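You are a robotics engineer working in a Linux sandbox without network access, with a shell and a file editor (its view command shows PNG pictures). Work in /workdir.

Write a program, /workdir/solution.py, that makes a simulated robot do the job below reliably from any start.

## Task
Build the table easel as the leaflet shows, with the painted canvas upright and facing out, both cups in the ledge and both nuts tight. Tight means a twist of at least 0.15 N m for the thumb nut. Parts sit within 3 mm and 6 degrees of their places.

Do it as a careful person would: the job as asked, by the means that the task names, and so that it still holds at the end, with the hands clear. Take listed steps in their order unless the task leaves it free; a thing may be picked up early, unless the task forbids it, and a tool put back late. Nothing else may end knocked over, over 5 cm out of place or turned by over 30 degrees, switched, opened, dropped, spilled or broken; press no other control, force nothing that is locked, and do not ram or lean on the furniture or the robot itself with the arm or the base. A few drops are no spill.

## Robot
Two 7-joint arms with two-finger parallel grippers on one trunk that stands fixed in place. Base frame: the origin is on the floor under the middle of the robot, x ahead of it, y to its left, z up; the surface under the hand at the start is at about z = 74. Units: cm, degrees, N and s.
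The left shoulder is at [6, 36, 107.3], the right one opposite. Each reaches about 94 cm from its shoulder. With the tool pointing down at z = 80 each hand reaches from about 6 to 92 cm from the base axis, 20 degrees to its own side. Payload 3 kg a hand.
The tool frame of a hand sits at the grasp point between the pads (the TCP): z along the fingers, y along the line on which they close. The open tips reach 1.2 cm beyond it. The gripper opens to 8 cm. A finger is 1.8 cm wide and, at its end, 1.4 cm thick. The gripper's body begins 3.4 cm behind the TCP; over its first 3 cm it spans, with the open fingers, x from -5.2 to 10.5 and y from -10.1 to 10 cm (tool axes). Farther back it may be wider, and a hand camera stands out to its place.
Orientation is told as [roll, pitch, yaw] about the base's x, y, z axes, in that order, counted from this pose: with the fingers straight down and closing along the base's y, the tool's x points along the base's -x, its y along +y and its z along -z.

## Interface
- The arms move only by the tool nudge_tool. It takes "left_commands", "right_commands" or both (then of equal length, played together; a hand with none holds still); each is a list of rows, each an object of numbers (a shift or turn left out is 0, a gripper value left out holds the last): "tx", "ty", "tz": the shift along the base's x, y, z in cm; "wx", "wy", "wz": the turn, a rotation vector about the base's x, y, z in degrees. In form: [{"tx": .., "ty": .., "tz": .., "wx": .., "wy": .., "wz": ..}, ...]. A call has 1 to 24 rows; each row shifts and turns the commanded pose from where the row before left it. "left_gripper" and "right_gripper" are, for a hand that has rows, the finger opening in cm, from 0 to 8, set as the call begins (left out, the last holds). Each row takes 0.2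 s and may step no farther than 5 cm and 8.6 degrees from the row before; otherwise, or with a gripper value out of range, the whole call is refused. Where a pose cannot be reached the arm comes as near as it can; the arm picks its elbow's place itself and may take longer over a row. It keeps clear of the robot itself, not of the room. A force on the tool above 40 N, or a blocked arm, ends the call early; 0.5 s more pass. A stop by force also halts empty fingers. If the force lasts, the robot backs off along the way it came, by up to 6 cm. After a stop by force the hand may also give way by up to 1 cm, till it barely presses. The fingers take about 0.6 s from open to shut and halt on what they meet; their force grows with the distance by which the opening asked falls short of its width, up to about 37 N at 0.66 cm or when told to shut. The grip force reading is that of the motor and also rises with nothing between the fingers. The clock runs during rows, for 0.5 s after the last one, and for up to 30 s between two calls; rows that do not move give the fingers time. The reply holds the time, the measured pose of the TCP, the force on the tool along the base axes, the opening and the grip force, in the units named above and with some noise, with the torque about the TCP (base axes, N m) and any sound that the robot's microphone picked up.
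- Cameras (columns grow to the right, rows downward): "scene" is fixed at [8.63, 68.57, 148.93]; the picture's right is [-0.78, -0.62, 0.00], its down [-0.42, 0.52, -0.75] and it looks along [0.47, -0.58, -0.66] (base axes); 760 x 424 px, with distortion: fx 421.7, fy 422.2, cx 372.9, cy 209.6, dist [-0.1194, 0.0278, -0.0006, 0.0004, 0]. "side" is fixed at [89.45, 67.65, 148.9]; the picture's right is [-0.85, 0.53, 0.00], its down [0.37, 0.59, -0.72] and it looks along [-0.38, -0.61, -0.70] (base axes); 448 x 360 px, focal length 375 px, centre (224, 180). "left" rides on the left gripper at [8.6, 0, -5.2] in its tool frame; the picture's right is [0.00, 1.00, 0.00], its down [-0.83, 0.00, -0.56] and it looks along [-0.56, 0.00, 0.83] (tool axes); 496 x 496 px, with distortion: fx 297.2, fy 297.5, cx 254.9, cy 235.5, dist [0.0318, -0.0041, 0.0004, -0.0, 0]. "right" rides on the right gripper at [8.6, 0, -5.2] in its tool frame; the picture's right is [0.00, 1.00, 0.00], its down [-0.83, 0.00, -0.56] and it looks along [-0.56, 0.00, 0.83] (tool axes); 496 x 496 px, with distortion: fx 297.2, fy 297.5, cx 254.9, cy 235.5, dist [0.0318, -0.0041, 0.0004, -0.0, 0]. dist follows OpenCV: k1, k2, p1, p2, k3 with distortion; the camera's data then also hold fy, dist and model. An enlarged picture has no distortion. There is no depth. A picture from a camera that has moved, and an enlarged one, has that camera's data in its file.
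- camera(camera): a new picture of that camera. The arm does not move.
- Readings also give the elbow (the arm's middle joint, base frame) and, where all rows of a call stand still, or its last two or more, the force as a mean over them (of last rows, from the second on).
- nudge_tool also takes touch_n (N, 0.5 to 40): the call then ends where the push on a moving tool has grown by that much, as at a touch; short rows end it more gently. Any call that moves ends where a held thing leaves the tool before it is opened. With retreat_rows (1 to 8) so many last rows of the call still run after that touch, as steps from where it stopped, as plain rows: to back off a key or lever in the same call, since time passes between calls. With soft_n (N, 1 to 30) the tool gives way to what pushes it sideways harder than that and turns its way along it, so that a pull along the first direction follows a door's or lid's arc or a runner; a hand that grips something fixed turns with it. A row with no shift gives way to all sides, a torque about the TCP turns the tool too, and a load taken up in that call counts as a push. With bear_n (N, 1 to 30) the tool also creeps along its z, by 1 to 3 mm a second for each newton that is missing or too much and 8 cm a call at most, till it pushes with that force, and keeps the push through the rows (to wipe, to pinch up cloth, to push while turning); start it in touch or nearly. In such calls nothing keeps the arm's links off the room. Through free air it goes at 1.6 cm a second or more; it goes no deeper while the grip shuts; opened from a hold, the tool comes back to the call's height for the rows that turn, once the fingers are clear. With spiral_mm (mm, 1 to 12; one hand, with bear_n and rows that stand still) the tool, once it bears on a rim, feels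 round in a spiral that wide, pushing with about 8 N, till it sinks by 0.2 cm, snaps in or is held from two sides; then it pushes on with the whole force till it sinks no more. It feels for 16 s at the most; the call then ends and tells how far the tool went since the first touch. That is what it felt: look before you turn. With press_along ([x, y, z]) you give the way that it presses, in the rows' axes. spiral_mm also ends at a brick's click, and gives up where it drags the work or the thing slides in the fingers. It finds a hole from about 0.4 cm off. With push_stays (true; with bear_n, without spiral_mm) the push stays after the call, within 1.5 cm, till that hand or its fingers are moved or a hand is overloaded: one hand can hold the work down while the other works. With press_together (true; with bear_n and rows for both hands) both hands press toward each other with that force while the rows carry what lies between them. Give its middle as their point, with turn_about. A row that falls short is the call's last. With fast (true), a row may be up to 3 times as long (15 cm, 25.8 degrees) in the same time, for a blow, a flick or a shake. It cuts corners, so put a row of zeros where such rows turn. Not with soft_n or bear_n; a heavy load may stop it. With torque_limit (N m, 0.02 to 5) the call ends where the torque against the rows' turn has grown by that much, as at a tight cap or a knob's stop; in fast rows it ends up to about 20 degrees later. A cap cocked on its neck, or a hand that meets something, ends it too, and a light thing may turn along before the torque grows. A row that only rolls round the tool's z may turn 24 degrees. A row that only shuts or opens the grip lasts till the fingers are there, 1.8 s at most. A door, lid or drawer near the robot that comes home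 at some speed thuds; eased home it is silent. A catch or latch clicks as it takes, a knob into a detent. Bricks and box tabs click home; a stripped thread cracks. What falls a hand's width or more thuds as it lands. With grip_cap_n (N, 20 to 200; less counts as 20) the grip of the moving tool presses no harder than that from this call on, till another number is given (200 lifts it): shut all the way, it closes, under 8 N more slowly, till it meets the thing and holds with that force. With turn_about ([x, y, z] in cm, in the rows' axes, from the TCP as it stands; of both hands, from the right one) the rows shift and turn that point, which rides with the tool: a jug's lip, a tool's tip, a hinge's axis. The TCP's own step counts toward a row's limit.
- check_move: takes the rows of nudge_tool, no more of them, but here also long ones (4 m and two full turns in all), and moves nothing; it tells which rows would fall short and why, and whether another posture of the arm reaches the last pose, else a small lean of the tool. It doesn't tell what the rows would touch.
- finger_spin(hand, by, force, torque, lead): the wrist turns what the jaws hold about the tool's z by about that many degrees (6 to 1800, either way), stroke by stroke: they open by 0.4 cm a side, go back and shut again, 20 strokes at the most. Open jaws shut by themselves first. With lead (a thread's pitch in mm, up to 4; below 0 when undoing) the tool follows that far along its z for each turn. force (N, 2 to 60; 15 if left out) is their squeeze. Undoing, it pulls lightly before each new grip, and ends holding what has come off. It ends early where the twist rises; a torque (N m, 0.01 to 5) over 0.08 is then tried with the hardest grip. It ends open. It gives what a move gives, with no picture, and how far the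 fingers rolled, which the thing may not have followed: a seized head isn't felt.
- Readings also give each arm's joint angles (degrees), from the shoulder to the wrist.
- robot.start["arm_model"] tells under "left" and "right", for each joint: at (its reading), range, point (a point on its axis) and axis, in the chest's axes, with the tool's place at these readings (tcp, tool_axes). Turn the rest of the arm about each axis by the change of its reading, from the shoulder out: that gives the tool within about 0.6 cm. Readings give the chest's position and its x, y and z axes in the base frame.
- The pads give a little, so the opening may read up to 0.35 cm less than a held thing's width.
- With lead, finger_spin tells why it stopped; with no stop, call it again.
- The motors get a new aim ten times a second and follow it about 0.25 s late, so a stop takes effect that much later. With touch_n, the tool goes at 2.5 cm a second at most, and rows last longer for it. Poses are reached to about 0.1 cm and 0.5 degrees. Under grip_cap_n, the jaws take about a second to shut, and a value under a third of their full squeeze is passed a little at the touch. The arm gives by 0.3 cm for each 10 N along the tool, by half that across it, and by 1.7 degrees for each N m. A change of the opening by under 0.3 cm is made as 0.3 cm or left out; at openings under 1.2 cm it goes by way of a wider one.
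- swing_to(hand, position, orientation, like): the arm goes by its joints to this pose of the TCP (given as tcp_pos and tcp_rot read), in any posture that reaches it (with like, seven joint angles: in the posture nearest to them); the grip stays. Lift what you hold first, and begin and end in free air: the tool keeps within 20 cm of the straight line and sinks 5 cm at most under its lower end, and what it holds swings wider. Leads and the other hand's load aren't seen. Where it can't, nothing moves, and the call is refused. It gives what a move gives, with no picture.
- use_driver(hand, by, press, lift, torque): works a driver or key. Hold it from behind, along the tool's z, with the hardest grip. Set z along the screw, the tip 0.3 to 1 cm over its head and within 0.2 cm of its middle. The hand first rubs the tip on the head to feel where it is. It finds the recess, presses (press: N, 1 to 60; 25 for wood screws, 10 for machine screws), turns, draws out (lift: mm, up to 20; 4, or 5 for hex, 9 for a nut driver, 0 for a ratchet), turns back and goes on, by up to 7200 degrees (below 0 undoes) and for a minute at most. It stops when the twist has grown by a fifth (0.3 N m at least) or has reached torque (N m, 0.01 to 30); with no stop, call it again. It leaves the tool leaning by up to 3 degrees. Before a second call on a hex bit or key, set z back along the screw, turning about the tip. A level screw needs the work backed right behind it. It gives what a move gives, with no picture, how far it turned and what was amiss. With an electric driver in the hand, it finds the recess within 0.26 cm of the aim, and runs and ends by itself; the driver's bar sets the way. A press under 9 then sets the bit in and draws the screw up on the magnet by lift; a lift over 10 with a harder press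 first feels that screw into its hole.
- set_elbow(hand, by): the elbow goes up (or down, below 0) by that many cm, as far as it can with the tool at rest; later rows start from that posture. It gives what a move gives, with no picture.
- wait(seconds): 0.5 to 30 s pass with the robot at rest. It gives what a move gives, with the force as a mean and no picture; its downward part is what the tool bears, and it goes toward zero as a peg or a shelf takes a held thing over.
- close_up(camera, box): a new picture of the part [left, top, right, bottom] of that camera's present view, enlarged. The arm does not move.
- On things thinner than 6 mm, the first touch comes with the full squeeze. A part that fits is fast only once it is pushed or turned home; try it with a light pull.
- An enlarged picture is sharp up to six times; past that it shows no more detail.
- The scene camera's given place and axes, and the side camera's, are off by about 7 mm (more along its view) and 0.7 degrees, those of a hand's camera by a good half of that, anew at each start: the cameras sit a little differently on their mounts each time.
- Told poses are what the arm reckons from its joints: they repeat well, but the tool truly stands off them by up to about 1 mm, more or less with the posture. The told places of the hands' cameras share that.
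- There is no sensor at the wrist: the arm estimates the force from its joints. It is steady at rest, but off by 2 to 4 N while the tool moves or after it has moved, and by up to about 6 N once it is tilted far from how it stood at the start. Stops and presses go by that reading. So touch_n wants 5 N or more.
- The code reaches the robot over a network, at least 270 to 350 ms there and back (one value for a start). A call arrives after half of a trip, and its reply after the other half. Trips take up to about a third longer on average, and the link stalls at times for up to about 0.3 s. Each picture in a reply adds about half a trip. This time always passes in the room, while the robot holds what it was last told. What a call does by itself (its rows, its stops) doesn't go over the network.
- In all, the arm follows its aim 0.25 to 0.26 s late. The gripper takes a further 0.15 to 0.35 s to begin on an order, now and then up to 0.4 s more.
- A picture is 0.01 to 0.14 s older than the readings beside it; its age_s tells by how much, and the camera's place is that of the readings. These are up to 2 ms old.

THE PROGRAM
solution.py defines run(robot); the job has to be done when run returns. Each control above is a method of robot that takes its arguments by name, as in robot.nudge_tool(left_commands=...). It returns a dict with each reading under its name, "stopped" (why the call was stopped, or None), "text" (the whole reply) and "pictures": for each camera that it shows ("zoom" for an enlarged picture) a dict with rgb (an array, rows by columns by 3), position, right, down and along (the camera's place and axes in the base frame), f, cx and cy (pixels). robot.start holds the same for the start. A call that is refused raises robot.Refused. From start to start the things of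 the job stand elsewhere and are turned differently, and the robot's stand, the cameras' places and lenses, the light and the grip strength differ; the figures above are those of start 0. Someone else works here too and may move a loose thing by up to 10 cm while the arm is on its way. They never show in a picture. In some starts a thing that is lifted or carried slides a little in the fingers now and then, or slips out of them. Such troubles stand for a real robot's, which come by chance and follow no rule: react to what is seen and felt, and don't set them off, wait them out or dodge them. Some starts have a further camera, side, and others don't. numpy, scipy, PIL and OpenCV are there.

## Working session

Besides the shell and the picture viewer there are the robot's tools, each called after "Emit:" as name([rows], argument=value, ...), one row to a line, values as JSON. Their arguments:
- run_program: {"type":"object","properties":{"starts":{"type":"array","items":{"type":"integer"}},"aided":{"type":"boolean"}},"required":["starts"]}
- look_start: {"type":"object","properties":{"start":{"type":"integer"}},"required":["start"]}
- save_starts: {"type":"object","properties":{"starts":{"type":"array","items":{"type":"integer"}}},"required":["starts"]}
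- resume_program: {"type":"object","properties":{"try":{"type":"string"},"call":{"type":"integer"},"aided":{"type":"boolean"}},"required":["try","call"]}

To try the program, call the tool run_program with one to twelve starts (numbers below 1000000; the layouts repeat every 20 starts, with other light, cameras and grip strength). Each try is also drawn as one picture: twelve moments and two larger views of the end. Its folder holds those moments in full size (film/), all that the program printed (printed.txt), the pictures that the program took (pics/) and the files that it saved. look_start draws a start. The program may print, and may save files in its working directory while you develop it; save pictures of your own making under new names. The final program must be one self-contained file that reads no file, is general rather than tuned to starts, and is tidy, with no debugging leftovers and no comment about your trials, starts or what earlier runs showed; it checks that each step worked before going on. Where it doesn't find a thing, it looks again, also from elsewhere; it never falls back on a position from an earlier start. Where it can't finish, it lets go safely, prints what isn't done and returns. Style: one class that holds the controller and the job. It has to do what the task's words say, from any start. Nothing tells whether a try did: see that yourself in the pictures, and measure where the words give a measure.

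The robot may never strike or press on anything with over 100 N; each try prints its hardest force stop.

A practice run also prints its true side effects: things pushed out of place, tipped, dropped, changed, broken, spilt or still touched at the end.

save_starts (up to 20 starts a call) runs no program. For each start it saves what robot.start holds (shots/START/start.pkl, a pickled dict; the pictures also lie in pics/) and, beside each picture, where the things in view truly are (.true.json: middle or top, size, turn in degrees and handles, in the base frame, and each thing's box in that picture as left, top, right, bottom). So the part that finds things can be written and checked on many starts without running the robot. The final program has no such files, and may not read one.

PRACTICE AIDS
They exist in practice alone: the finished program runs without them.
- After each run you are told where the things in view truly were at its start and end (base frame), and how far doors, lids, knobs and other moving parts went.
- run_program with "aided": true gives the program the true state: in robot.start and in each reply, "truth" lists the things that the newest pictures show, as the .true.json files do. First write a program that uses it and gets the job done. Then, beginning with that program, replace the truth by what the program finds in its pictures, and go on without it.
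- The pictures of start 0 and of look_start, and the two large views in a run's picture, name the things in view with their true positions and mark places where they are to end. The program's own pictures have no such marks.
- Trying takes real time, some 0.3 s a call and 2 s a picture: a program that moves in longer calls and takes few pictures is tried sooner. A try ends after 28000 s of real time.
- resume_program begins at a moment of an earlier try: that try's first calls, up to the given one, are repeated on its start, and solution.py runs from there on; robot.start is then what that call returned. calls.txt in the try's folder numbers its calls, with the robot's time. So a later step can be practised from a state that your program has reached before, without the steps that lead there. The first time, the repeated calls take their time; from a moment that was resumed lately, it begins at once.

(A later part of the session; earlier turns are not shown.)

```bash
cd /workdir; cat src/a_model.py; cat src/e_plan.py
```

```text
"""Builds the table easel with two arms, guided by the hand cameras and by touch.

Lengths are in cm, angles in degrees, forces in N. A pose is a 4 x 4 matrix. The easel's axes
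are x across, y to the back and z up, and each part has these axes once it is in its place.
"""
import contextlib
import itertools
from types import SimpleNamespace as Record

import cv2
import numpy as np
from scipy import ndimage
from scipy.spatial import ConvexHull
from scipy.spatial.transform import Rotation

X, Y, Z = np.eye(3)
HANDS = ("left", "right")
OTHER = {"left": "right", "right": "left"}
SIDE = {"left": 1, "right": -1}
TOOL_DOWN = np.diag([-1.0, 1.0, -1.0, 1.0])
EIGHTHS = range(-135, 181, 45)
TABLE_TOP = 74.0
TABLE_COLOUR = np.array([105, 119, 100])
BOARD_THICKNESS = 0.9
BACK_OFF = 8.0
NUT_SPINS = [(20, 0.23)] * 3 + [(30, 0.23)] * 2 + [(60, 0.23)] + [(60, 0.18)] * 4
CELL = 0.35
GRID_SIZE = (260, 420)
CELLS = np.dstack([*np.indices(GRID_SIZE), np.zeros(GRID_SIZE)]) * CELL + (12, -62, 0)
ROUND_EASEL = np.s_[-18:18:0.4, -16:16:0.4, 0:28:0.4]
ROUND_BOARD = np.s_[-48:48:0.5, -24:20:0.5, 0:6:0.5]
SURVEY_SPOTS = {"left": [(42, 46, 121), (62, 38, 121), (42, 14, 121)],
                "right": [(42, -20, 121), (62, -26, 121), (57, -3, 120)]}
SURVEY_SHIFTS = [(0, 0, 0), (5, 6, 0), (-6, -7, 0), (0, 0, 0), (9, -4, 0), (-4, 8, 0)]


# ---------------------------------------------------------------- poses

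def pose(shift=(0, 0, 0), turn=(0, 0, 0)):
    """The pose with this origin and this rotation vector."""
    matrix = np.eye(4)
    matrix[:3, :3] = cv2.Rodrigues(np.radians(np.array(turn, float)))[0]
    matrix[:3, 3] = shift
    return matrix


def inverse(frame):
    return np.linalg.inv(frame)


def apply(frame, points):
    """Points of a frame, in the axes in which that frame is given."""
    return np.asarray(points, float) @ frame[:3, :3].T + frame[:3, 3]


def length(vector):
    return np.linalg.norm(vector, axis=-1)


def unit(vector):
    vector = np.asarray(vector, float)
    return vector / np.maximum(length(vector), 1e-9)[..., None]


def shifted(frame, shift):
    return pose(shift) @ frame


def placed_at(frame, origin):
    return shifted(frame, origin - frame[:3, 3])


def difference(start, end):
    """The shift and the rotation vector that lead from one pose to another."""
    turn = Rotation.from_matrix(end[:3, :3] @ start[:3, :3].T).as_rotvec(degrees=True)
    return end[:3, 3] - start[:3, 3], turn


def between(start, end, share):
    """The pose that lies this share of the way from one pose to another."""
    shift, turn = difference(start, end)
    return placed_at(pose(turn=turn * share) @ start, start[:3, 3] + shift * share)


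def swing(start, end):
    """The smallest rotation vector that turns one direction into another."""
    axis = np.cross(start, end)
    return unit(axis) * np.degrees(np.arctan2(length(axis), np.dot(start, end)))


def frame_of(origin, z_axis, x_towards):
    """The pose with this origin and z axis whose x axis comes nearest to a direction."""
    z_axis = unit(z_axis)
    y_axis = unit(np.cross(z_axis, x_towards))
    matrix = np.eye(4)
    matrix[:3] = np.column_stack([np.cross(y_axis, z_axis), y_axis, z_axis, origin])
    return matrix


def heading(frame):
    return np.degrees(np.arctan2(frame[1, 0], frame[0, 0]))


# ---------------------------------------------------------------- shapes

def solid(corners):
    """A convex body: its corners, its planes and its edges with their two face normals."""
    corners = np.unique(np.round(corners, 5), axis=0)
    hull = ConvexHull(corners)
    edges = []
    for face, neighbours in enumerate(hull.neighbors):
        for k, other in enumerate(neighbours):
            normals = hull.equations[[face, other], :3]
            if other > face and normals[0] @ normals[1] < 0.9999:
                edges.append((*corners[np.delete(hull.simplices[face], k)], *normals))
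    return Record(corners=corners, planes=np.unique(hull.equations.round(4), axis=0),
                  edges=edges, faces=corners[hull.simplices])


def rectangle(x, y, width, depth):
    return np.array([x, y]) + np.array([[-1, -1], [1, -1], [1, 1], [-1, 1]]) * [width, depth] / 2


def circle(x, y, radius, sides=24):
    angles = np.arange(sides) * 2 * np.pi / sides
    return np.column_stack([x + radius * np.cos(angles), y + radius * np.sin(angles)])


def prism(outline, bottom, top, bevels=(0, 0), frame=np.eye(4)):
    """A solid over an outline, with its lower and upper end bevelled."""
    middle, half = outline.mean(0), np.ptp(outline, axis=0) / 2
    levels = [(bottom, bevels[0]), (bottom + bevels[0], 0), (top - bevels[1], 0), (top, bevels[1])]
    return solid(apply(frame, [[*(middle + (point - middle) * (1 - inset / half)), z]
                               for z, inset in levels for point in outline]))


def rim(outline, z, facing=1):
    """The edges round a hole in a level face."""
    points = np.column_stack([outline, np.full(len(outline), z)])
    return [(a, b, facing * Z, facing * Z) for a, b in zip(points, np.roll(points, 1, axis=0))]


def depth_in(planes, points):
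    """How far points lie outside a convex body; below zero inside."""
    return (points @ planes[:, :3].T + planes[:, 3]).max(axis=1)


def distance_to(planes, points):
    """How far points lie from a convex body, also where an edge or a corner is nearest."""
    nearest = points
    for _ in range(3):
        depths = nearest @ planes[:, :3].T + planes[:, 3]
        nearest = nearest - planes[depths.argmax(1), :3] * depths.max(1).clip(0)[:, None]
    return length(nearest - points)


def surface_points(solids, spacing=0.7):
    """Points spread evenly over the faces of these solids, and their corners."""
    points = []
    for a, b, c in np.concatenate([body.faces for body in solids]):
        steps = int(max(length(b - a), length(c - a), length(c - b)) / spacing) + 1
        u, v = np.mgrid[:steps + 1, :steps + 1].reshape(2, -1) / steps
        points.append((a + np.outer(u, b - a) + np.outer(v, c - a))[u + v <= 1.001])
    points = np.concatenate(points)
    keep = np.unique(np.round(points / spacing), axis=0, return_index=True)[1]
    return np.concatenate([points[keep]] + [body.corners for body in solids])


def look_alikes(model):
    """The turns that leave a part's bulk where it is, but not its holes and tenons."""
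    corners, found = model.solids[0].corners, [np.eye(4)]
    middle, size = (corners.min(0) + corners.max(0)) / 2, np.ptp(corners, axis=0)
    for rotation in Rotation.create_group("O").as_rotvec(degrees=True):
        turn = pose(middle, rotation) @ pose(-middle)
        if np.allclose(np.abs(turn[:3, :3]) @ size, size, atol=0.35) and not any(
                np.allclose(other @ pose(turn=angle * Z), turn, atol=0.01)
                for other in found for angle in model.turns):
            found.append(turn)
    return found


def shape(solids, rims=(), plain=(), colour=None, peeks=((6, 0), (2, 0)), **more):
    """A part's model: points on the edges that a camera can find, and its bulk.

    Plain solids add to the bulk but give no edges.
    """
    bodies = list(solids) + list(plain)
    edges = [(body, edge) for body in solids for edge in body.edges] + [(None, e) for e in rims]
    rows = []
    for number, (owner, (a, b, first, second)) in enumerate(edges):
        count = int(np.ceil(length(b - a) / min(0.6, 0.2 + 0.03 * length(b - a))))
        points = a + np.outer((np.arange(count) + 0.5) / count, b - a)
        for body in bodies:
            if owner is not None and body is not owner:
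                points = points[depth_in(body.planes, points) > 0.07]
        rows += [[*p, *unit(b - a), *first, *second, number] for p in points]
    rows = np.array(rows)
    corners = np.concatenate([body.corners for body in bodies])
    normals = rows[:, 6:12].reshape(-1, 2, 3)
    bend = (normals[:, 0] * normals[:, 1]).sum(1)
    return Record(solids=bodies, points=rows[:, :3], along=rows[:, 3:6], normals=normals,
                  edge=rows[:, 12].astype(int), sharp=(bend < 0.8) | (bend > 0.9999),
                  corners=corners, middle=(corners.min(0) + corners.max(0)) / 2,
                  size=length(np.ptp(corners, axis=0)), span=min(6, corners[:, 0].max()),
                  colour=colour, peeks=peeks, **more)


def joined(parts):
    """One model of several wooden parts, each given as its model and its pose."""
    def turned(name):
        return np.concatenate([getattr(model, name) @ frame[:3, :3].T for model, frame in parts])

    return Record(
        solids=[solid(apply(frame, body.corners))
                for model, frame in parts for body in model.solids],
        points=np.concatenate([apply(frame, model.points) for model, frame in parts]),
        edge=np.concatenate([model.edge + 1000 * n for n, (model, _) in enumerate(parts)]),
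        sharp=np.concatenate([model.sharp for model, _ in parts]),
        along=turned("along"), normals=turned("normals"), middle=parts[0][0].middle, colour="warm")


def gripper_solids(opening):
    """The hand in its tool frame; the first two solids are the finger tips."""
    solids = [prism(rectangle(0, s * (opening / 2 + 0.7), 1.8, 1.4), -0.95, 1.2) for s in (-1, 1)]
    for s in (-1, 1):
        solids.append(solid([[x, s * (opening / 2 + y), z] for x in (-0.95, 0.95) for y, z in
                             [(0.7, -0.9), (1.4, -0.9), (2.6, -2.4), (2.6, -3.4), (1.2, -3.4)]]))
    return solids + HAND_BODY


HAND_BODY = [
    prism(rectangle(0, 0, 3.9, 20.6), -11.2, -3.4),
    prism(rectangle(-4.05, 0, 2.4, 3.4), -8.2, -4.45),
    prism(rectangle(0, 0.7, 4.6, 19.6), -15.3, -11.2),
    prism(circle(0, 0, 4.7, 10), -25.0, -11.0),
    prism(rectangle(0, 0, 1.1, 1.1), 0, 5.8, frame=pose((2.8, 0, -9.7), (0, 69, 0))),
    prism(rectangle(0, 0, 2.8, 2.9), -1.2, 1.2, frame=pose((9.0, 0, -6.75), (0, -34, 0))),
]


def grasp(point, approach, camera_side, tilt, width, dislike=0):
    """A hold on a part: the tool's pose in the part's frame, and the width between the pads.

    A tilt above zero raises the camera away from the part, one below zero lowers it.
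    """
    frame = frame_of(point, approach, camera_side) @ pose(turn=(0, tilt, 0))
    return Record(frame=frame, across=frame[:3, 1], width=width, play=1.6, dislike=dislike)


def upset_holds(width, aside):
    """Holds beside the middle of a batten that lies upside down or on one of its edges."""
    edge = width / 2 - 0.6
    return ([grasp((aside * s, 0, 0.25), Z, -s * X, tilt, width)
             for s in (-1, 1) for tilt in (30, 42)]
            + [grasp((aside * s, edge * up, 0.9), -up * Y, side * s * X, -tilt * side, 1.8)
               for s in (-1, 1) for up in (-1, 1) for side, tilt in ((-1, 25), (-1, 0), (1, 0))])


def part_shapes():
    """The parts as the leaflet names them.

    rests: the part's axes that can point up when it lies loose; turns: turns about z that
    leave it the same; grasps: holds that can put it in its place; lifts: further holds that
    only get it off the table; lead: how far it goes in; peeks: how far back and to the front
    of its seat the hand holds it to see past it.
    """
    both = (-1, 1)
    quarters = [pose(turn=(0, 0, angle))[:3, :3] for angle in (0, 90, 180, 270)]
    twelfths = [pose(turn=(0, 0, angle))[:3, :3] for angle in range(0, 360, 30)]
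    holes = [(0, 1.28, 1.28), (-3.1, 0.88, 2.68), (3.1, 0.88, 2.68), (-7.7, 1.08, 1.08)]
    brace_side = np.array([[-2.2, 0], [2.1, 0], [2.1, 4], [-0.4, 4], [-2.2, 1]])
    return {
        "base": shape(
            [prism(rectangle(6 * s, 0, 3, 19), 0, 2.6) for s in both],
            [e for s in both for y, w, d in holes for e in rim(rectangle(6 * s, y, w, d), 2.6)],
            [prism(rectangle(0, 0, 9, 3.2), 0, 2.2), prism(rectangle(0, 7.8, 9, 2.4), 0, 2.2)],
            "warm", count=1, rests=[Z], turns=[0], lead=0, lifts=[],
            grasps=[grasp((0, 0, 1.5), -Z, s * X, 0, 3.2) for s in both]
            + [grasp((6 * r, y, 1.5), -Z, s * Y, 0, 3, 0.2) for r in both for s in both
               for y in (-3, 3.4)]),
        "stretcher": shape(
            [prism(rectangle(0, 0, 15, 1.8), 0, 1.6, (0.05, 0.05))]
            + [prism(rectangle(6 * s, 0, 1, 1), -1, 0, (0.12, 0)) for s in both],
            colour="warm", count=1, rests=[Y, Z, -Z], turns=[0, 180], lead=1.0,
            peeks=((5, 4), (1.5, 3.2)),
            grasps=[grasp((0, 0, 1.2), -Z, s * X, 0, 1.8) for s in both],
            lifts=[grasp((3.8 * s, 0.75 * up, 0.8), -up * Y, -s * X, tilt, 1.6)
                   for tilt in (35, 25) for s in both for up in both]
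            + [grasp((x, 0.75 * up, 0.8), -up * Y, s * X, 0, 1.6)
               for x in (-3, 0, 3) for s in both for up in both]
            + [grasp((3.8 * s, 0, 0.05), Z, -s * X, 25, 1.8) for s in both]),
        "upright": shape(
            [prism(rectangle(0, 0, 1.8, 1.8), 0, 19.8, (0.05, 0.2)),
             prism(rectangle(0, 0, 1.2, 1.2), -1.6, 0, (0.14, 0))],
            plain=[prism(circle(0, 0, 0.12, 4), 19.8, 22.6)],
            colour="warm", count=2, rests=[Y], turns=[0, 90, 180, 270], lead=1.6,
            lifts=[grasp((0, 0.75, z), -Y, s * Z, tilt, 1.8, abs(z - 10) / 10 + abs(tilt) / 60)
                   for z in (5, 10, 15) for s in both for tilt in (0, 28, -20)],
            grasps=[grasp(q @ (0, 0.75, 8), q @ -Y, -Z, tilt, 1.8)
                    for tilt in (30, 20) for q in quarters]),
        "brace": shape(
            [solid([[0.7 * s, y, z] for s in both for y, z in brace_side]),
             prism(rectangle(0, 0, 0.8, 2.6), -1, 0, (0.12, 0))],
            colour="warm", count=4, rests=[X, -X, -Y, -Z], turns=[0], lead=1.0,
            grasps=[grasp((0, -0.25, 2.8), -Z, -Y, -34, 1.4)],
            lifts=[grasp((0.8 * s, -0.05, 0.6), -s * X, side * Z, tilt, 4.3)
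                   for side, tilt in ((-1, -12), (-1, -3), (1, 0)) for s in both]
            + [grasp((0.8 * s, 0.45, 1.5), -s * X, r * Y, 0, 5, 0.5) for s in both for r in both]
            + [grasp((0, 0, 1.6), Y, Z, 0, 1.4), grasp((0, 0.8, 0.8), Z, Y, 0, 1.4)]),
        "ledge": shape(
            [prism(rectangle(0, 0, 27, 5.6), 0, 1.8)],
            rim(rectangle(0, -1.15, 15.2, 1.7), 1.8)
            + [e for s in both for e in rim(circle(11 * s, 0, 1.6), 1.8)
               + rim(rectangle(6 * s, 1, 1.92, 1.92), 1.8)
               + rim(rectangle(6 * s, 1, 1.92, 1.92), 0, -1)],
            colour="warm", count=1, rests=[Z, -Z, Y, -Y], turns=[0], lead=18.5,
            lifts=[grasp((x, 0, 1.5), -Z, s * X, tilt, 5.6, abs(x) / 5 + abs(tilt) / 100)
                   for x in (-6, -3, 0, 3, 6) for s in both for tilt in (0, 20, -20)]
            + upset_holds(5.6, 3),
            peeks=((2.5, 7), (0.5, 4.5)),
            grasps=[grasp((9.2 * s, 0, 1.6), -Z, -s * X, 52, 5.6) for s in both]),
        "canvas": shape(
            [prism(rectangle(0, 0, 15, 1.6), 0, 15)],
            colour="white", count=1, rests=[Z], turns=[0], lead=0.6, lifts=[],
            peeks=((6, 3.6), (2, 1.8)),
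< truncated lines 326-348 >
...asp(1.7 * Z, -X, s * Z, 0, 3) for s in both]
            + [grasp(0.8 * X + 1.7 * Z, -X, s * Y, 0, 3.4, 1) for s in both],
            grasps=[grasp(offset * q @ X + 2.8 * Z, -Z, q @ X, tilt, 3, dislike)
                    for tilt, offset, dislike in ((-30, 0, 0), (-48, 0.15, 1.5))
                    for q in twelfths]),
    }


SHAPES = part_shapes()
WOODEN_KINDS = ("ledge", "rail", "upright", "stretcher", "brace", "nut")
SMALL_KINDS = (*WOODEN_KINDS, "cup")
KINDS = ("canvas", "base", *SMALL_KINDS)
HANDED_OVER = ("stretcher", "upright", "brace", "ledge", "rail")
SHAPES["board"] = shape([prism(rectangle(0, 0, 82, 30), 0, BOARD_THICKNESS)], turns=[0, 180])
SHAPES["leaflet"] = shape([solid([[x, y, z] for x in (-21, 21) for y, z in
                                  [(0, 0), (13, 26.5), (19.3, 0)]])], turns=[0])
SHAPES["holder"] = shape([prism(rectangle(0, 0, 7, 3), 0, 1)])
SHAPES["stud"] = shape([prism(circle(0, 0, 0.3, 16), 21.4, 22.6, (0, 0.12))], colour="warm")
SHAPES["stud"].sharp[:] = False
HALF_TURN = pose(turn=180 * Z)
CUP_FLIP = pose(3.4 * Z, 180 * X)
WORK_SPACE = prism(rectangle(0, 0, 31, 25), -2, 10)
FOOTPRINT = prism(rectangle(0, 0, 14.6, 18.6), -2, 30)

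# The leaflet's steps, each with its part's pose on the base.
STEPS = (
    [("stretcher", pose((0, -7.7, 2.6)))]
    + [("upright", pose((x, 0, 2.6))) for x in (6, -6)]
    + [("brace", pose((x, 0, 2.6), (0, 0, yaw)) @ pose((0, -3.1, 0)))
       for yaw in (0, 180) for x in (6, -6)]
    + [("ledge", pose((0, -1, 6.6))), ("canvas", pose((0, -2.15, 7.8))),
       ("rail", pose((0, -1.2, 22.2)))]
    + [("nut", pose((x, 0, 24.0))) for x in (6, -6)]
    + [("cup", pose((x, -1, 7.4))) for x in (11, -11)])

    # ------------------------------------------------------------ planning

    def effort(self, hand, tool, opening, bodies, rise=0):
        """The cost of bringing the open hand to this pose, from behind and from above."""
        points = self.hand_points(opening)
        swept = np.concatenate([apply(tool, points - back * Z) for back in (0, 2, 5, BACK_OFF)]
                               + [apply(tool, points) + up * Z for up in np.arange(2, rise + 4, 2)])
        room = self.clearance(swept, [body for body in bodies if body.owner is not self.board], 0)
        ground = self.clearance(swept, [body for body in bodies if body.owner is self.board])
        if room < 0.1 or ground < -0.2:
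            return np.inf
        tools = [tool, tool @ pose(-BACK_OFF * Z)] + [shifted(tool, (rise + 4) * Z)] * (rise > 0)
        return 0.4 / room + self.strain(hand, tools, bodies)

    def ways_to_take(self, thing, holds):
        """Each hand and hold that can take the thing, with its cost, cheapest first."""
        bodies, ways = self.obstacles([thing]), []
        for hand, hold in itertools.product(HANDS, holds):
            tool = self.where(thing) @ hold.frame
            for play in (1.6, 0.9) if tool[2, 2] < -0.5 else ():
                cost = self.effort(hand, tool, hold.width + play, bodies) + (1.6 - play)
                failures = sum(h == hand and frame is hold.frame for h, frame in self.holds_failed)
                ways.append(Record(thing=thing, hand=hand, cost=cost + hold.dislike + failures,
                                   hold=Record(**{**vars(hold), "play": play})))
                if cost < 1.5:
                    break
        return sorted((way for way in ways if way.cost < np.inf), key=lambda way: way.cost)

    def odd_hold(self, model):
        """A hold at any slant near one of the usual ones, and maybe a little askew."""
        hold, random = self.random.choice(model.lifts + model.grasps), self.random
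        skew = random.normal(0, 12, 3) * (1, 0, 1)
        slide = random.uniform(-0.25, 0.25) * np.ptp(model.corners, axis=0)
        slide *= np.abs(hold.frame[:3, 1]) < 0.01
        frame = (shifted(hold.frame, slide) @ pose(0.6 * Z, random.uniform(0, 360) * Y)
                 @ pose(turn=skew) @ pose(-0.6 * Z, 180 * random.integers(2) * Z))
        return Record(frame=frame, across=hold.across, width=hold.width, dislike=length(skew) / 8)

    def odd_way(self, thing):
        """A way to take a part that lies awkwardly, or None."""
        own = self.bodies(thing.shape.solids, thing.place)
        bodies, ways = self.obstacles([self.board]), []
        for _ in range(20000):
            hold = self.odd_hold(thing.shape)
            tool = thing.place @ hold.frame
            pads = apply(tool, [[(0, s * (hold.width / 2 - 0.3), 0.6)] for s in (-1, 1)])
            if tool[2, 2] > -0.5 or any(self.clearance(pad, own) > -0.12 for pad in pads):
                continue
            if self.clearance(apply(tool, self.hand_points(hold.width + 0.9)), bodies) > 0.1:
                ways += self.ways_to_take(thing, [hold])
            if len(ways) > 25:
                break
        return min(ways, key=lambda way: way.cost, default=None)

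    def way_to_seat(self, thing, hand, hold, seat, known):
        """The cost of seating the part with this hold, and the turn of the seat that suits it."""
        bodies, options = self.obstacles([thing]), []
        for turn in thing.shape.turns:
            goal = seat @ pose(turn=turn * Z)
            key = (hand, *np.rint(10.1 * goal @ hold.frame).astype(int).flat)
            if key not in known:
                known[key] = self.effort(hand, self.base.place @ goal @ hold.frame,
                                         hold.width + 1, bodies, thing.shape.lead)
            options.append((known[key], goal))
        return min(options, key=lambda option: option[0])

    def direct_way(self, things, seat, known):
        """The cheapest way for one hand to take one of these parts to the seat, or None."""
        best = None
        for way in (way for part in things for way in self.ways_to_take(part, part.shape.grasps)):
            limit = best.cost if best else 6
            if way.cost < limit:
                cost, way.seat = self.way_to_seat(way.thing, way.hand, way.hold, seat, known)
                way.cost += cost
                best = way if way.cost < limit else best
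        return best

    def handover_way(self, things, seat, known):
        """The cheapest way for one hand to lift a part and the other to seat it, or None."""
        things, options = [thing for thing in things if thing.kind in HANDED_OVER], []
        for way in (way for thing in things for way in self.ways_to_take(thing, thing.shape.lifts)):
            giver = self.bodies(gripper_solids(way.hold.width + 1), way.hold.frame)
            for hold in way.thing.shape.grasps:
                points = apply(hold.frame, self.hand_points(hold.width + hold.play))
                room = self.clearance(points, giver, -np.inf)
                if room > 0.15 and hold.frame[:3, 2] @ way.hold.frame[:3, 2] < 0.7:
                    cost, goal = self.way_to_seat(way.thing, OTHER[way.hand], hold, seat, known)
                    options.append((way.cost + cost + 0.3 / room, way, hold, goal))
        for cost, way, hold, goal in sorted(options, key=lambda option: option[0])[:6]:
            way.meeting = self.meeting_place(way, hold) if cost < np.inf else None
            if way.meeting is not None:
                way.second_hold, way.seat = hold, goal
                return way
        return None

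    def meeting_place(self, way, hold):
        """A pose of the part in the air at which the second hand can take it over, or None."""
        first, second = way.hold.frame[:3, 2], hold.frame[:3, 2]
        across = first - second + 0.05 * (hold.frame[:3, 3] - way.hold.frame[:3, 3])
        to_part = inverse(frame_of(way.thing.shape.middle, -first - second, across))
        upright = frame_of((0, 0, 0), Z, -SIDE[way.hand] * Y)
        bodies, best = self.obstacles([way.thing]), (2.5, None)
        x = np.clip(self.board.place[0, 3], 50, 56)
        options = itertools.product((96, 102, 108), (-4, 6), (0, -30, 30, -60, 60), (0, -25, 25))
        for dislike, (z, y, yaw, lean) in sorted(
                ((o[0] - 96) / 40 + abs(o[2]) / 300 + abs(o[3]) / 200, o) for o in options):
            place = pose((x, y, z), yaw * Z) @ pose(turn=lean * Y) @ upright @ to_part
            room = self.clearance(apply(place, self.part_points[way.thing.kind]), bodies, enough=4)
            cost = dislike if room >= 4 else np.inf
            for hand, grip in ((way.hand, way.hold), (OTHER[way.hand], hold)):
                if cost < best[0] - 0.3:
                    cost += self.effort(hand, place @ grip.frame, grip.width + 2, bodies)
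                else:
                    cost = np.inf
            best = min(best, (cost, place), key=lambda option: option[0])
        return best[1]

    def free_places(self, thing, near, turns=(0,), up=None, tight=False):
        """Places on the board, clear of the other things, nearest to a point first.

        They are square to the board or at 45 degrees to it. Unless they may be tight, they leave
        room to work round the easel.
        """
        bodies = self.obstacles([thing, self.board])
        bodies += self.bodies([FOOTPRINT if tight else WORK_SPACE], self.site())
        now = self.where(thing)
        if up is None:
            up = self.rests_of(thing)[0]
        level = pose(turn=swing(now[:3, :3] @ up, Z)) @ now
        yaw = heading(level @ inverse(self.resting(thing.shape, up, 0)))
        yaw -= (yaw - heading(self.board.place) + 22.5) % 45 - 22.5
        options = []
        for x, y, turn in itertools.product(range(-38, 39, 2), range(-12, 13, 2), turns):
            spot = apply(self.board.place, (x, y, BOARD_THICKNESS))
            place = self.resting(thing.shape, up, yaw + turn, spot)
            on_board = np.abs(apply(inverse(self.board.place) @ place, thing.shape.corners))
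            if (on_board[:, :2] < (40, 14)).all():
                room = self.clearance(apply(place, self.part_points[thing.kind]), bodies, 0, 5)
                if room > (0.8 if tight else 2):
                    options.append((length(spot - near) - 6 * room + abs(turn) / 30, turn, place))
        chosen = []
        for _, turn, place in sorted(options, key=lambda option: option[0]):
            if all(turn != t or length(place[:3, 3] - p[:3, 3]) > 5 for t, p in chosen):
                chosen.append((turn, place))
                yield place

    def rests_of(self, thing):
        """The part's axes that can point up, the one that now does so first."""
        return sorted(thing.shape.rests, key=lambda axis: -self.where(thing)[2, :3] @ axis)

    def ways_to_carry(self, thing, places):
        """For each of these places that one hand can move the thing to, the cheapest way."""
        bodies = self.obstacles([thing])
        takes = self.ways_to_take(thing, thing.shape.lifts + thing.shape.grasps)
        twins = [pose(turn=turn * Z) for turn in thing.shape.turns]
        for place in places if takes else ():
            best, tried = Record(cost=6), 0
            for way in takes:
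                twin = min(twins, key=lambda twin: (place @ twin @ way.hold.frame)[2, 2].round(1))
                tool = place @ twin @ way.hold.frame
                if way.cost + 0.5 < best.cost and tool[2, 2] < -0.5 and tried < 12:
                    cost = self.effort(way.hand, tool, way.hold.width + 1.2, bodies)
                    tried += 1
                    if cost < 2 and way.cost + cost < best.cost:
                        best = Record(**vars(way), place=place, twin=twin)
                        best.cost += cost
            if best.cost < 6:
                yield best

    def way_to_carry(self, thing, places):
        """The way to the first of these places that one hand can move the thing to, or None."""
        return next(self.ways_to_carry(thing, places), None)

    def staging_ways(self, thing, seat, up, tight):
        """Ways to set the part down, with this axis up, between where it lies and its seat."""
        round_foot = abs(up[2]) == 1 and len(thing.shape.turns) > 4
        near = (thing.place[:3, 3] + apply(self.base.place, seat[:3, 3] * [3, 0, 0])) / 2
        places = self.free_places(thing, near, EIGHTHS[::4] if round_foot else EIGHTHS, up, tight)
        return self.ways_to_carry(thing, list(itertools.islice(places, 60)))

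    def staging_way(self, things, seat, known):
        """A way to move one of these parts to where there is a cheap way on to the seat."""
        best = (np.inf, None)
        for rest, tight, plan in itertools.product(range(len(things[0].shape.rests)), (False, True),
                                                   (self.direct_way, self.handover_way)):
            for thing in things:
                lying = thing.place
                for way in self.staging_ways(thing, seat, self.rests_of(thing)[rest], tight):
                    thing.place = way.place
                    onward = way.cost + 1 < best[0] and plan([thing], seat, known)
                    thing.place = lying
                    if onward and way.cost + onward.cost < best[0]:
                        best = (way.cost + onward.cost, way)
                    if best[0] < 2.5:
                        break
            if best[1]:
                break
        return best[1]

    def freeing_way(self, things):
        """A way to give one of these parts a handier rest, or a place that both hands reach."""
        middle = self.base.place[:3, 3] - 30 * Y
        for thing in things:
            for up in thing.shape.rests:
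                turned, away = thing.place[2, :3] @ up < 0.7, length(thing.place[:3, 3] - middle)
                places = (place for place in self.free_places(thing, middle, EIGHTHS, up)
                          if turned or length(place[:3, 3] - middle) < away - 4)
                way = self.way_to_carry(thing, itertools.islice(places, 60))
                if way:
                    return way
                if not turned:
                    break
        return None

    def clearing_way(self, things):
        """A way to move a part from beside these ones or, if they lie free, from the easel."""
        bodies = [body for thing in things for body in self.bodies(thing.shape.solids, thing.place)]
        if any(self.ways_to_take(part, part.shape.lifts + part.shape.grasps) for part in things):
            bodies = self.bodies([WORK_SPACE], self.base.place)

        def gap(thing, place):
            return self.clearance(apply(place, self.part_points[thing.kind]), bodies, 0, 7)

        others = [other for kind in SMALL_KINDS if kind != things[0].kind
                  for other in self.loose(kind)]
        for other in sorted(others, key=lambda other: gap(other, other.place)):
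            way = gap(other, other.place) < 5 and self.way_to_carry(other, (
                place for place in self.free_places(other, other.place[:3, 3])
                if gap(other, place) > gap(other, other.place) + 1.9))
            if way:
                return way
        return None
```

```bash
cd /workdir; cat src/f_handle.py
```

```text
    # ------------------------------------------------------------ looking closely

    def viewpoint(self, hand, point, distance, yaw, pitch):
        """The tool's pose that has the point in the clear part of the camera's view."""
        tool = pose(turn=yaw * Z) @ pose(turn=pitch * Y) @ TOOL_DOWN
        return shifted(tool, point - apply(tool @ self.mount[hand], distance * unit([0, -0.14, 1])))

    def look_at(self, hand, points, distance, yaw=0, pitch=18, without=None):
        """A picture of these points from the reachable viewpoint that is nearest the one asked."""
        bodies, middle = self.obstacles([self.held(hand)], [OTHER[hand]]), points.mean(0)
        screens = [body for body in bodies if body.owner is not without
                   and body.corners[:, 2].max() > points[:, 2].max() + 2]
        options = []
        for turn, lower in itertools.product(range(-180, 180, 30), (0, 16, 32, -16)):
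            tool = self.viewpoint(hand, middle, distance, yaw + turn, pitch - lower)
            covered = self.hidden(points, (tool @ self.mount[hand])[:3, 3], screens, 0).mean()
            options.append((abs(turn) / 60 + abs(lower) / 20 + 8 * covered, tool))
        for _, tool in sorted(options, key=lambda option: option[0]):
            if (self.clearance(apply(tool, self.hand_points(8)), bodies) > 2
                    and self.strain(hand, [tool], bodies) < 1.2):
                self.travel(hand, tool, grip=None if self.held(hand) else 8)
                return self.snap(hand, points, 2)
        raise RuntimeError(f"the {hand} hand has no viewpoint")

    def corners_of(self, thing):
        return apply(self.where(thing), thing.shape.corners)

    def nearest_hand(self, point):
        return min(HANDS, key=lambda hand: length((point - self.arms[hand]["point"][0])[:2]))

    def best_fit(self, thing, views, slack, axes=np.eye(4)):
        """The fit next to the known place or, if that is poor, a better one from farther off."""
        result = self.fit(thing, views, slack, axes, search=False)
        for enough, widening, gain in ((0.93, 1, 1), (0.75, 4, 1.15)):
            if result.supports[-1] < enough:
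                wider = self.fit(thing, views, np.multiply(slack, widening), axes)
                result = wider if wider.found > gain * result.found else result
        return result

    def locate(self, thing, views, slack, axes=np.eye(4), needed=0.4):
        """Corrects the thing's place from pictures, the last of which has to show it there."""
        result = self.best_fit(thing, views, slack, axes)
        if result.supports[-1] < needed * (0.7 if thing.kind == "cup" else 1):
            if thing.carrier is None and thing is not self.base:
                self.forget(thing)
            raise RuntimeError(f"the {thing.kind} is not where it was expected")
        thing.place = result.place

    def check_way_round(self, thing, views):
        """Makes sure that a part doesn't lie another way round, which looks alike from afar."""
        fits = [self.fit(new_thing(thing.kind, thing.place @ turn, thing.carrier, parts=[thing]),
                         views, [0.2, 0.2, 0.3, 1, 1, 1]) for turn in look_alikes(thing.shape)]
        best = max(fits, key=self.merit)
        known = self.fit(thing, views, [0.05] * 6, search=False)
        if best.support > 0.55 and self.merit(best) > 1.1 * max(map(self.merit, (known, fits[0]))):
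            thing.place = best.place
            raise RuntimeError(f"the {thing.kind} lies another way round")

    def find_front(self, canvas):
        """Looks at one face of the canvas, and takes the painted one for its front."""
        hand = self.nearest_hand(canvas.place[:3, 3])
        self.park(OTHER[hand])
        for yaw in (0, 60, -60):
            view = self.look_at(hand, self.corners_of(canvas), 32, yaw, -15, canvas)
            self.locate(canvas, [view], [0.3, 0.3, 0.1, 1, 1, 2])
            eye = self.camera(view)[:3, 3]
            slant = unit(eye - canvas.place[:3, 3]) @ canvas.place[:3, 1]
            facing = canvas.place if slant < 0 else canvas.place @ HALF_TURN
            face = apply(facing, [(x, -0.8, z) for x in range(-5, 6) for z in range(2, 13)])
            tints = self.look_up(view, view.greenness, face[None])[0]
            hidden = self.hidden(face, eye, self.blockers(view, [canvas]), 0.5)
            tints = tints[np.isfinite(tints) & ~hidden]
            if abs(slant) > 0.3 and len(tints) > 0.6 * len(face):
                canvas.place = facing if tints.std() > 0.03 else facing @ HALF_TURN
                return
        raise RuntimeError("the canvas's faces are not in view")

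    def find_easel(self, views, slack, without=None):
        """Corrects the base's place from it and the ledge and rail on it; tells if they showed."""
        parts = [thing for thing in self.things if thing.kind in ("ledge", "rail")
                 and thing.carrier == "base" and thing is not without]
        model = joined([(self.base.shape, np.eye(4)), *((p.shape, p.place) for p in parts)])
        origin = self.base.place[:3, 3]
        surface = self.surface_under(origin)
        height = np.clip(origin[2], surface - 0.2, surface + 0.2)
        level = pose([*origin[:2], height], heading(self.base.place) * Z)
        result = self.best_fit(new_thing("easel", level, None, model, (self.base, *parts)), views,
                               [slack, slack, 0.1, 0.1, 0.1, 4 * slack])
        showed = result.supports[-1] > 0.4 and result.found > 20
        if showed:
            self.base.place = result.place
        return showed

    def calibrate(self, hand):
        """Measures how the camera sits on the hand, from views of one part from all sides."""
        self.park(OTHER[hand])
        thing = min(self.loose("base") + self.loose("rail"), key=lambda t: (
            length((t.place[:3, 3] - self.arms[hand]["point"][0])[:2]) - 1.5 * t.shape.size))
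        views = [self.look_at(hand, self.corners_of(thing), distance, -SIDE[hand] * yaw, pitch)
                 for distance, yaw, pitch in
                 [(30, -60, 10), (38, 0, 30), (26, 0, -5), (30, 90, 18), (28, 170, 10)]]
        for slack in (0.5, 0.2):
            result = self.fit(thing, views, [slack] * 3 + [2] * 3, calibrate=True)
            if min(result.supports) < 0.45:
                raise RuntimeError(f"the views of the {thing.kind} disagree")
            thing.place = result.place
            self.mount_error[hand] = self.mount_error[hand] @ result.remount
        self.calibrated.add(hand)

    # ------------------------------------------------------------ taking and letting go

    def set_grip(self, hand, opening):
        self.follow(hand, [], grip=opening, rest=6)

    def reach_for(self, hand, thing, hold):
        """Brings the open fingers round a thing, looking at it on the way."""
        views = []
        for back, slack in ((BACK_OFF, 0.5), (3.5, 0.2)):
            goal = self.where(thing) @ hold.frame @ pose(-back * Z)
            if views:
                self.move(hand, goal)
            else:
                self.travel(hand, goal, grip=hold.width + hold.play)
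            views.append(self.snap(hand, self.corners_of(thing), 1.5))
            if thing.carrier in HANDS:
                self.locate(thing, views, [slack / 2] * 3 + [1] * 3, thing.place @ hold.frame)
            else:
                self.locate(thing, views, [slack, slack, 0.15, 1, 1, 8 * slack])
            if thing.kind in HANDED_OVER:
                self.check_way_round(thing, views)
        goal = self.where(thing) @ hold.frame
        self.move(hand, goal @ pose(-1.5 * Z), step=1)
        self.follow(hand, [goal], step=0.4, touch_n=8)
        if length(self.tool(hand)[:3, 3] - goal[:3, 3]) > 0.45:
            raise RuntimeError(f"the fingers met something on their way round the {thing.kind}")

    def take(self, hand, thing, hold):
        """Closes a hand on a thing that lies in the room or is in the other hand."""
        self.holds_used.append((hand, hold.frame))
        self.reach_for(hand, thing, hold)
        self.set_grip(hand, 0)
        if not -0.55 < self.opening(hand) - hold.width < 0.3:
            self.set_grip(hand, hold.width + hold.play)
            raise RuntimeError(f"the fingers did not close on the {thing.kind}")
        giver = thing.carrier
        self.hand_to(hand, thing)
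        self.centre_in_hand(thing, hold)
        if giver:
            self.let_go(giver)
            self.park(giver)
        else:
            self.move(hand, shifted(self.tool(hand), 4 * Z), step=1.5)
        self.check_hold(hand)

    @staticmethod
    def centre_in_hand(thing, hold):
        """The pads set the part square and midway between them."""
        across = thing.place[:3, :3] @ hold.across
        place = pose(turn=swing(across, np.sign(across[1]) * Y)) @ thing.place
        thing.place = shifted(place, -(place @ hold.frame)[1, 3] * Y)
        thing.width = hold.width

    def check_hold(self, hand):
        """Measures how the part sits in the fingers; it may have slid."""
        thing = self.held(hand)
        if self.opening(hand) < thing.width - 0.6:
            raise RuntimeError(f"the {thing.kind} slipped out of the fingers")
        view = self.snap(hand, self.corners_of(thing))
        self.locate(thing, [view], [0.15, 0.06, 0.15, 0.4, 2, 0.4])

    def find_swung(self, hand):
        """Measures how the part sits in the fingers, however far it has swung between the pads."""
        thing, slack = self.held(hand), [0.3, 0.08, 0.3, 0.5, 4, 0.5]
        view = self.snap(hand, self.corners_of(thing), 3)
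        best = self.best_fit(thing, [view], slack)
        for angle in range(-60, 61, 10) if best.support < 0.8 else ():
            swung = new_thing(thing.kind, pose(turn=angle * Y) @ thing.place, hand, parts=[thing])
            result = self.fit(swung, [view], slack)
            if result.support > 0.5 and self.merit(result) > 1.1 * self.merit(best):
                best = result
        thing.place = best.place

    def let_go(self, hand):
        """Opens the fingers a little and draws them back."""
        self.set_grip(hand, self.opening(hand) + 1.2)
        self.move(hand, self.tool(hand) @ pose(-BACK_OFF * Z), step=2)

    def move(self, hand, goal, step=2.5):
        """A short, straight move through free air."""
        stopped = self.follow(hand, [goal], step=step)
        if stopped:
            raise RuntimeError(f"the {hand} hand was stopped ({stopped})")

    def set_down(self, hand, place, gap=0):
        """Lowers the held thing till it touches or is a gap above this place, and lets it go."""
        thing = self.held(hand)
        goal = shifted(place, gap * Z) @ inverse(thing.place)
        self.travel(hand, shifted(goal, 0.8 * Z))
        self.follow(hand, [shifted(goal, -0.2 * Z)], step=0.15, touch_n=5)
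        self.hand_to(None, thing)
        thing.place = placed_at(thing.place, [*thing.place[:2, 3], place[2, 3]])
        self.let_go(hand)

    def lay_down(self, hand):
        """Gets rid of a held part at a free place on the board, in a stable pose if it can."""
        thing = self.held(hand)
        self.move(hand, shifted(self.tool(hand), 2 * Z))
        self.find_swung(hand)
        held_as, bodies = thing.place, self.obstacles([thing])
        rests = [(held_as @ pose(turn=turn * Z), up)
                 for turn in thing.shape.turns for up in thing.shape.rests]
        rests.sort(key=lambda rest: rest[0][2, :3] @ rest[1])
        rests = rests[:2] + [(held_as, self.where(thing)[2, :3])]
        for (thing.place, up), tight in itertools.product(rests, (False, True)):
            places = self.free_places(thing, self.where(thing)[:3, 3], (0, 90, -90, 180), up, tight)
            for place, gap in itertools.product(itertools.islice(places, 60), (0, 0.6, 1.2)):
                tool = shifted(place, gap * Z) @ inverse(thing.place)
                if self.effort(hand, tool, thing.width + 1.2, bodies) < 3:
                    return self.set_down(hand, place, gap)
        self.follow(hand, [shifted(self.tool(hand), -35 * Z)], step=0.5, touch_n=5)
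        self.forget(thing)
        return self.let_go(hand)

    def carry(self, way):
        """Moves a thing to another place on the board."""
        self.park(OTHER[way.hand])
        self.take(way.hand, way.thing, way.hold)
        way.thing.place = way.thing.place @ inverse(way.twin)
        self.travel(way.hand, shifted(way.place, 1.5 * Z) @ inverse(way.thing.place))
        self.check_hold(way.hand)
        self.set_down(way.hand, way.place)

    def salvage(self, thing):
        """Takes an awkwardly lying part by any hold and lays it down; tells if there was a hold."""
        way = self.odd_way(thing)
        if way:
            self.park(OTHER[way.hand])
            self.take(way.hand, thing, way.hold)
            self.lay_down(way.hand)
        return bool(way)

    # ------------------------------------------------------------ putting a part in its place

    def hover(self, thing, seat, gap):
        """The tool's pose that has the held part this far over the mouth of its seat."""
        return shifted(self.base.place @ seat, (thing.shape.lead + gap) * Z) @ inverse(thing.place)

    def guides(self, kind, seat):
        """What a part has to meet, where that isn't the base itself, and at which points."""
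        uprights = [thing for thing in self.things if thing.kind == "upright"]
        if kind == "nut":
            stud = new_thing("stud", pose((seat[0, 3], 0, 2.6)), "base", parts=uprights)
            return [(stud, seat[:3, 3])]
        if kind in ("ledge", "rail"):
            return [(thing, apply(thing.place, 20 * Z)) for thing in uprights]
        return [(thing, apply(seat, x * X)) for thing in self.things if thing.kind == "ledge"
                for x in {"canvas": (-7, 7), "cup": (0,)}.get(kind, ())]

    def find_seat(self, kind, seat, views, slack):
        """Finds the easel in the views, and corrects the seat for the play of the parts on it."""
        showed, found = self.find_easel(views, slack), []
        for guide, point in self.guides(kind, seat):
            lean = 0.4 * (guide.kind != "stud")
            result = self.fit(guide, views, [0.12, 0.12, 0.06, lean, lean, 2 * lean])
            if result.support > 0.35 and result.found > 8:
                found.append((point, apply(result.place @ inverse(guide.place), point)))
        if not showed and not found:
            raise RuntimeError("the easel is not where it was expected")
        if len(found) == 2:
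            seat = seat @ pose(turn=Z * swing(*np.diff(found, axis=0)[0]))
        return shifted(seat, np.diff(found, axis=1).mean(0)[0]) if found else seat

    def line_up(self, hand, seat):
        """Brings the held part over its seat, with both in the same pictures; returns the seat."""
        thing, views, found = self.held(hand), [], seat
        for (back, aside), slack in zip((*thing.shape.peeks, (0, 0)), (0.3, 0.1, 0.05)):
            goal = self.hover(thing, pose(-aside * Y) @ found, 0.6) @ pose(-back * Z)
            if views:
                self.move(hand, goal)
            else:
                self.travel(hand, goal)
            if back:
                self.check_hold(hand)
            if back and thing.kind in ("rail", "nut", "cup"):
                views += [self.snap(hand, apply(self.base.place, [point]), 2.5)
                          for _, point in self.guides(thing.kind, seat)]
            views.append(self.snap(hand))
            found = self.find_seat(thing.kind, seat, views, slack)
        self.settle(hand, self.hover(thing, found, 0.4))
        return found

    def shortfall(self, thing, seat):
        """How far a part is above its seat, at its higher end."""
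        place = inverse(self.base.place) @ self.where(thing)
        return place[2, 3] - seat[2, 3] + thing.shape.span * abs(place[2, 0])

    def lower(self, hand, seat, beyond, force):
        """Lowers the held part to its seat and this far beyond, or till it meets this force."""
        thing = self.held(hand)
        for gap in [*np.arange(self.shortfall(thing, seat) - 3, 0, -3), -beyond]:
            goal = self.hover(thing, seat, gap - thing.shape.lead)
            if self.follow(hand, [goal], step=0.3 if gap > 0 else 0.2, touch_n=force):
                return
            if gap != -beyond:
                self.check_hold(hand)

    def press(self, hand, force, rows, **options):
        """Bears down on the held part for the time of so many rows."""
        stopped = self.follow(hand, [], rest=rows, bear_n=force, press_along=[0, 0, -1], **options)
        if "passed its limit" in (stopped or ""):
            raise RuntimeError(f"something is in the way of the {self.held(hand).kind}")

    def push_home(self, hand, seat):
        """Puts the part into its seat; tells if it went in.

        Pressing on the ledge's ends would lever it up again. A rail that rides on a corner of
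        the canvas is raised and moved towards that corner.
        """
        thing = self.held(hand)
        for feel in (False, True, False):
            if thing.kind in ("ledge", "cup"):
                self.lower(hand, seat, -0.05, 6)
            else:
                self.lower(hand, seat, 0.2, 8)
                if feel and self.shortfall(thing, seat) > thing.shape.lead / 2 + 0.1:
                    self.press(hand, 12, 4, spiral_mm=4)
                self.press(hand, 15, 8)
            self.check_hold(hand)
            if self.shortfall(thing, seat) < (0.7 if thing.kind == "ledge" else 0.35):
                return True
            if thing.kind == "rail" and self.shortfall(thing, seat) < 1:
                seat = seat @ pose(0.13 * np.sign(self.where(thing)[2, 0]) * X)
                self.move(hand, self.hover(thing, seat, -2), step=0.5)
        return False

    def fetch(self, kind, seat):
        """Gets a part of this kind into a hand that can seat it; returns that hand and the seat."""
        for _ in range(4):
            if self.missing(kind):
                raise RuntimeError(f"a {kind} is missing")
            if kind == "canvas":
                self.find_front(self.loose(kind)[0])
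            things = self.loose_in(FOOTPRINT, self.base.place, [kind]) or self.loose(kind)
            known = {}
            way = self.direct_way(things, seat, known) or self.handover_way(things, seat, known)
            if way:
                break
            way = (self.staging_way(things, seat, known) or self.freeing_way(things)
                   or self.clearing_way(things))
            if way:
                self.carry(way)
            elif not any(self.salvage(thing) for thing in things):
                raise RuntimeError(f"no hand can take the {kind} where it lies")
        else:
            raise RuntimeError(f"there is no way to take the {kind}")
        self.park(OTHER[way.hand])
        self.take(way.hand, way.thing, way.hold)
        if not hasattr(way, "meeting"):
            return way.hand, way.seat
        self.travel(way.hand, way.meeting @ inverse(way.thing.place))
        self.check_hold(way.hand)
        self.take(OTHER[way.hand], way.thing, way.second_hold)
        return OTHER[way.hand], way.seat

    def start_nut(self, hand, seat):
        """Slips the nut over the stud's tip, down to where the thread takes it."""
        nut = self.held(hand)
        self.lower(hand, seat, -0.65, 6)
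        self.press(hand, 6, 4)
        if self.shortfall(nut, seat) > 0.9:
            self.press(hand, 8, 4, spiral_mm=3)
        self.check_hold(hand)
        return self.shortfall(nut, seat) < 0.9

    def spin(self, hand, degrees, squeeze, torque):
        """Turns the nut between the jaws; returns whether the twist reached the torque."""
        stopped = self.act("finger_spin", hand=hand, by=degrees, lead=1, force=squeeze,
                           torque=torque)
        return "torque" in (stopped or "")

    def tighten(self, nut):
        """Runs a started nut down till the twist reaches the torque, and tries it once more.

        The later spins squeeze harder, as the pads may slide round a nut that is down.
        """
        ways = self.ways_to_take(nut, nut.shape.grasps)
        if not ways:
            raise RuntimeError("no hand can reach the nut")
        hand, hold, stops = ways[0].hand, ways[0].hold, []
        self.park(OTHER[hand])
        self.reach_for(hand, nut, hold)
        for squeeze, torque in NUT_SPINS:
            stops.append(self.spin(hand, 900, squeeze, torque))
            view = self.snap(hand, self.corners_of(nut))
            self.locate(nut, [view], [0.15, 0.15, 0.2, 0.5, 0.5, 0.01])
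            if sum(stops) == 2 or any(stops[:-2]):
                return self.let_go(hand)
            point = apply(self.where(nut), hold.frame[:3, 3])
            self.settle(hand, frame_of(point, -Z, self.tool(hand)[:3, 0]))
        raise RuntimeError("the nut does not come tight")

    def mount_part(self, kind, seat):
        """Fetches a part, puts it in its seat and lets it go; returns the part."""
        hand, goal = self.fetch(kind, seat)
        thing = self.held(hand)
        for _ in range(3):
            found = self.line_up(hand, goal)
            if (self.start_nut if kind == "nut" else self.push_home)(hand, found):
                break
            self.move(hand, self.hover(thing, found, 2), step=1)
        else:
            raise RuntimeError(f"the {thing.kind} did not go in")
        self.hand_to("base", thing)
        thing.place, thing.seat = thing.place @ inverse(goal) @ seat, seat
        if kind == "nut":
            self.spin(hand, 360, *NUT_SPINS[0])
        self.let_go(hand)
        return thing

    def inspect(self, thing):
        """Checks that a part sits in its seat; one that doesn't counts as loose again."""
        hand = min(HANDS, key=lambda hand: length((self.tool(hand) - self.where(thing))[:3, 3]))
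        views = [self.snap(hand)]
        for yaw in (0, 60, -60, None):
            thing.place = thing.seat
            self.find_easel(views, 0.25, thing)
            self.locate(thing, views, [0.15, 0.15, 0.15, 1, 1, 1], needed=0)
            result = self.fit(thing, views, [0.05, 0.05, 0.05, 0.5, 0.5, 0.5], search=False)
            shift, turn = difference(thing.seat, thing.place)
            if (result.support > 0.45 and result.found > 10 and length(turn) < 6
                    and max(length(shift), self.shortfall(thing, thing.seat)) < 0.45):
                thing.place = thing.seat
                return
            if yaw is not None:
                self.park(OTHER[hand])
                views.append(self.look_at(hand, self.corners_of(thing), 28, yaw, 0, thing))
        self.hand_to(None, thing)
        thing.seat = None
        raise RuntimeError(f"the {thing.kind} is not in its seat")
```

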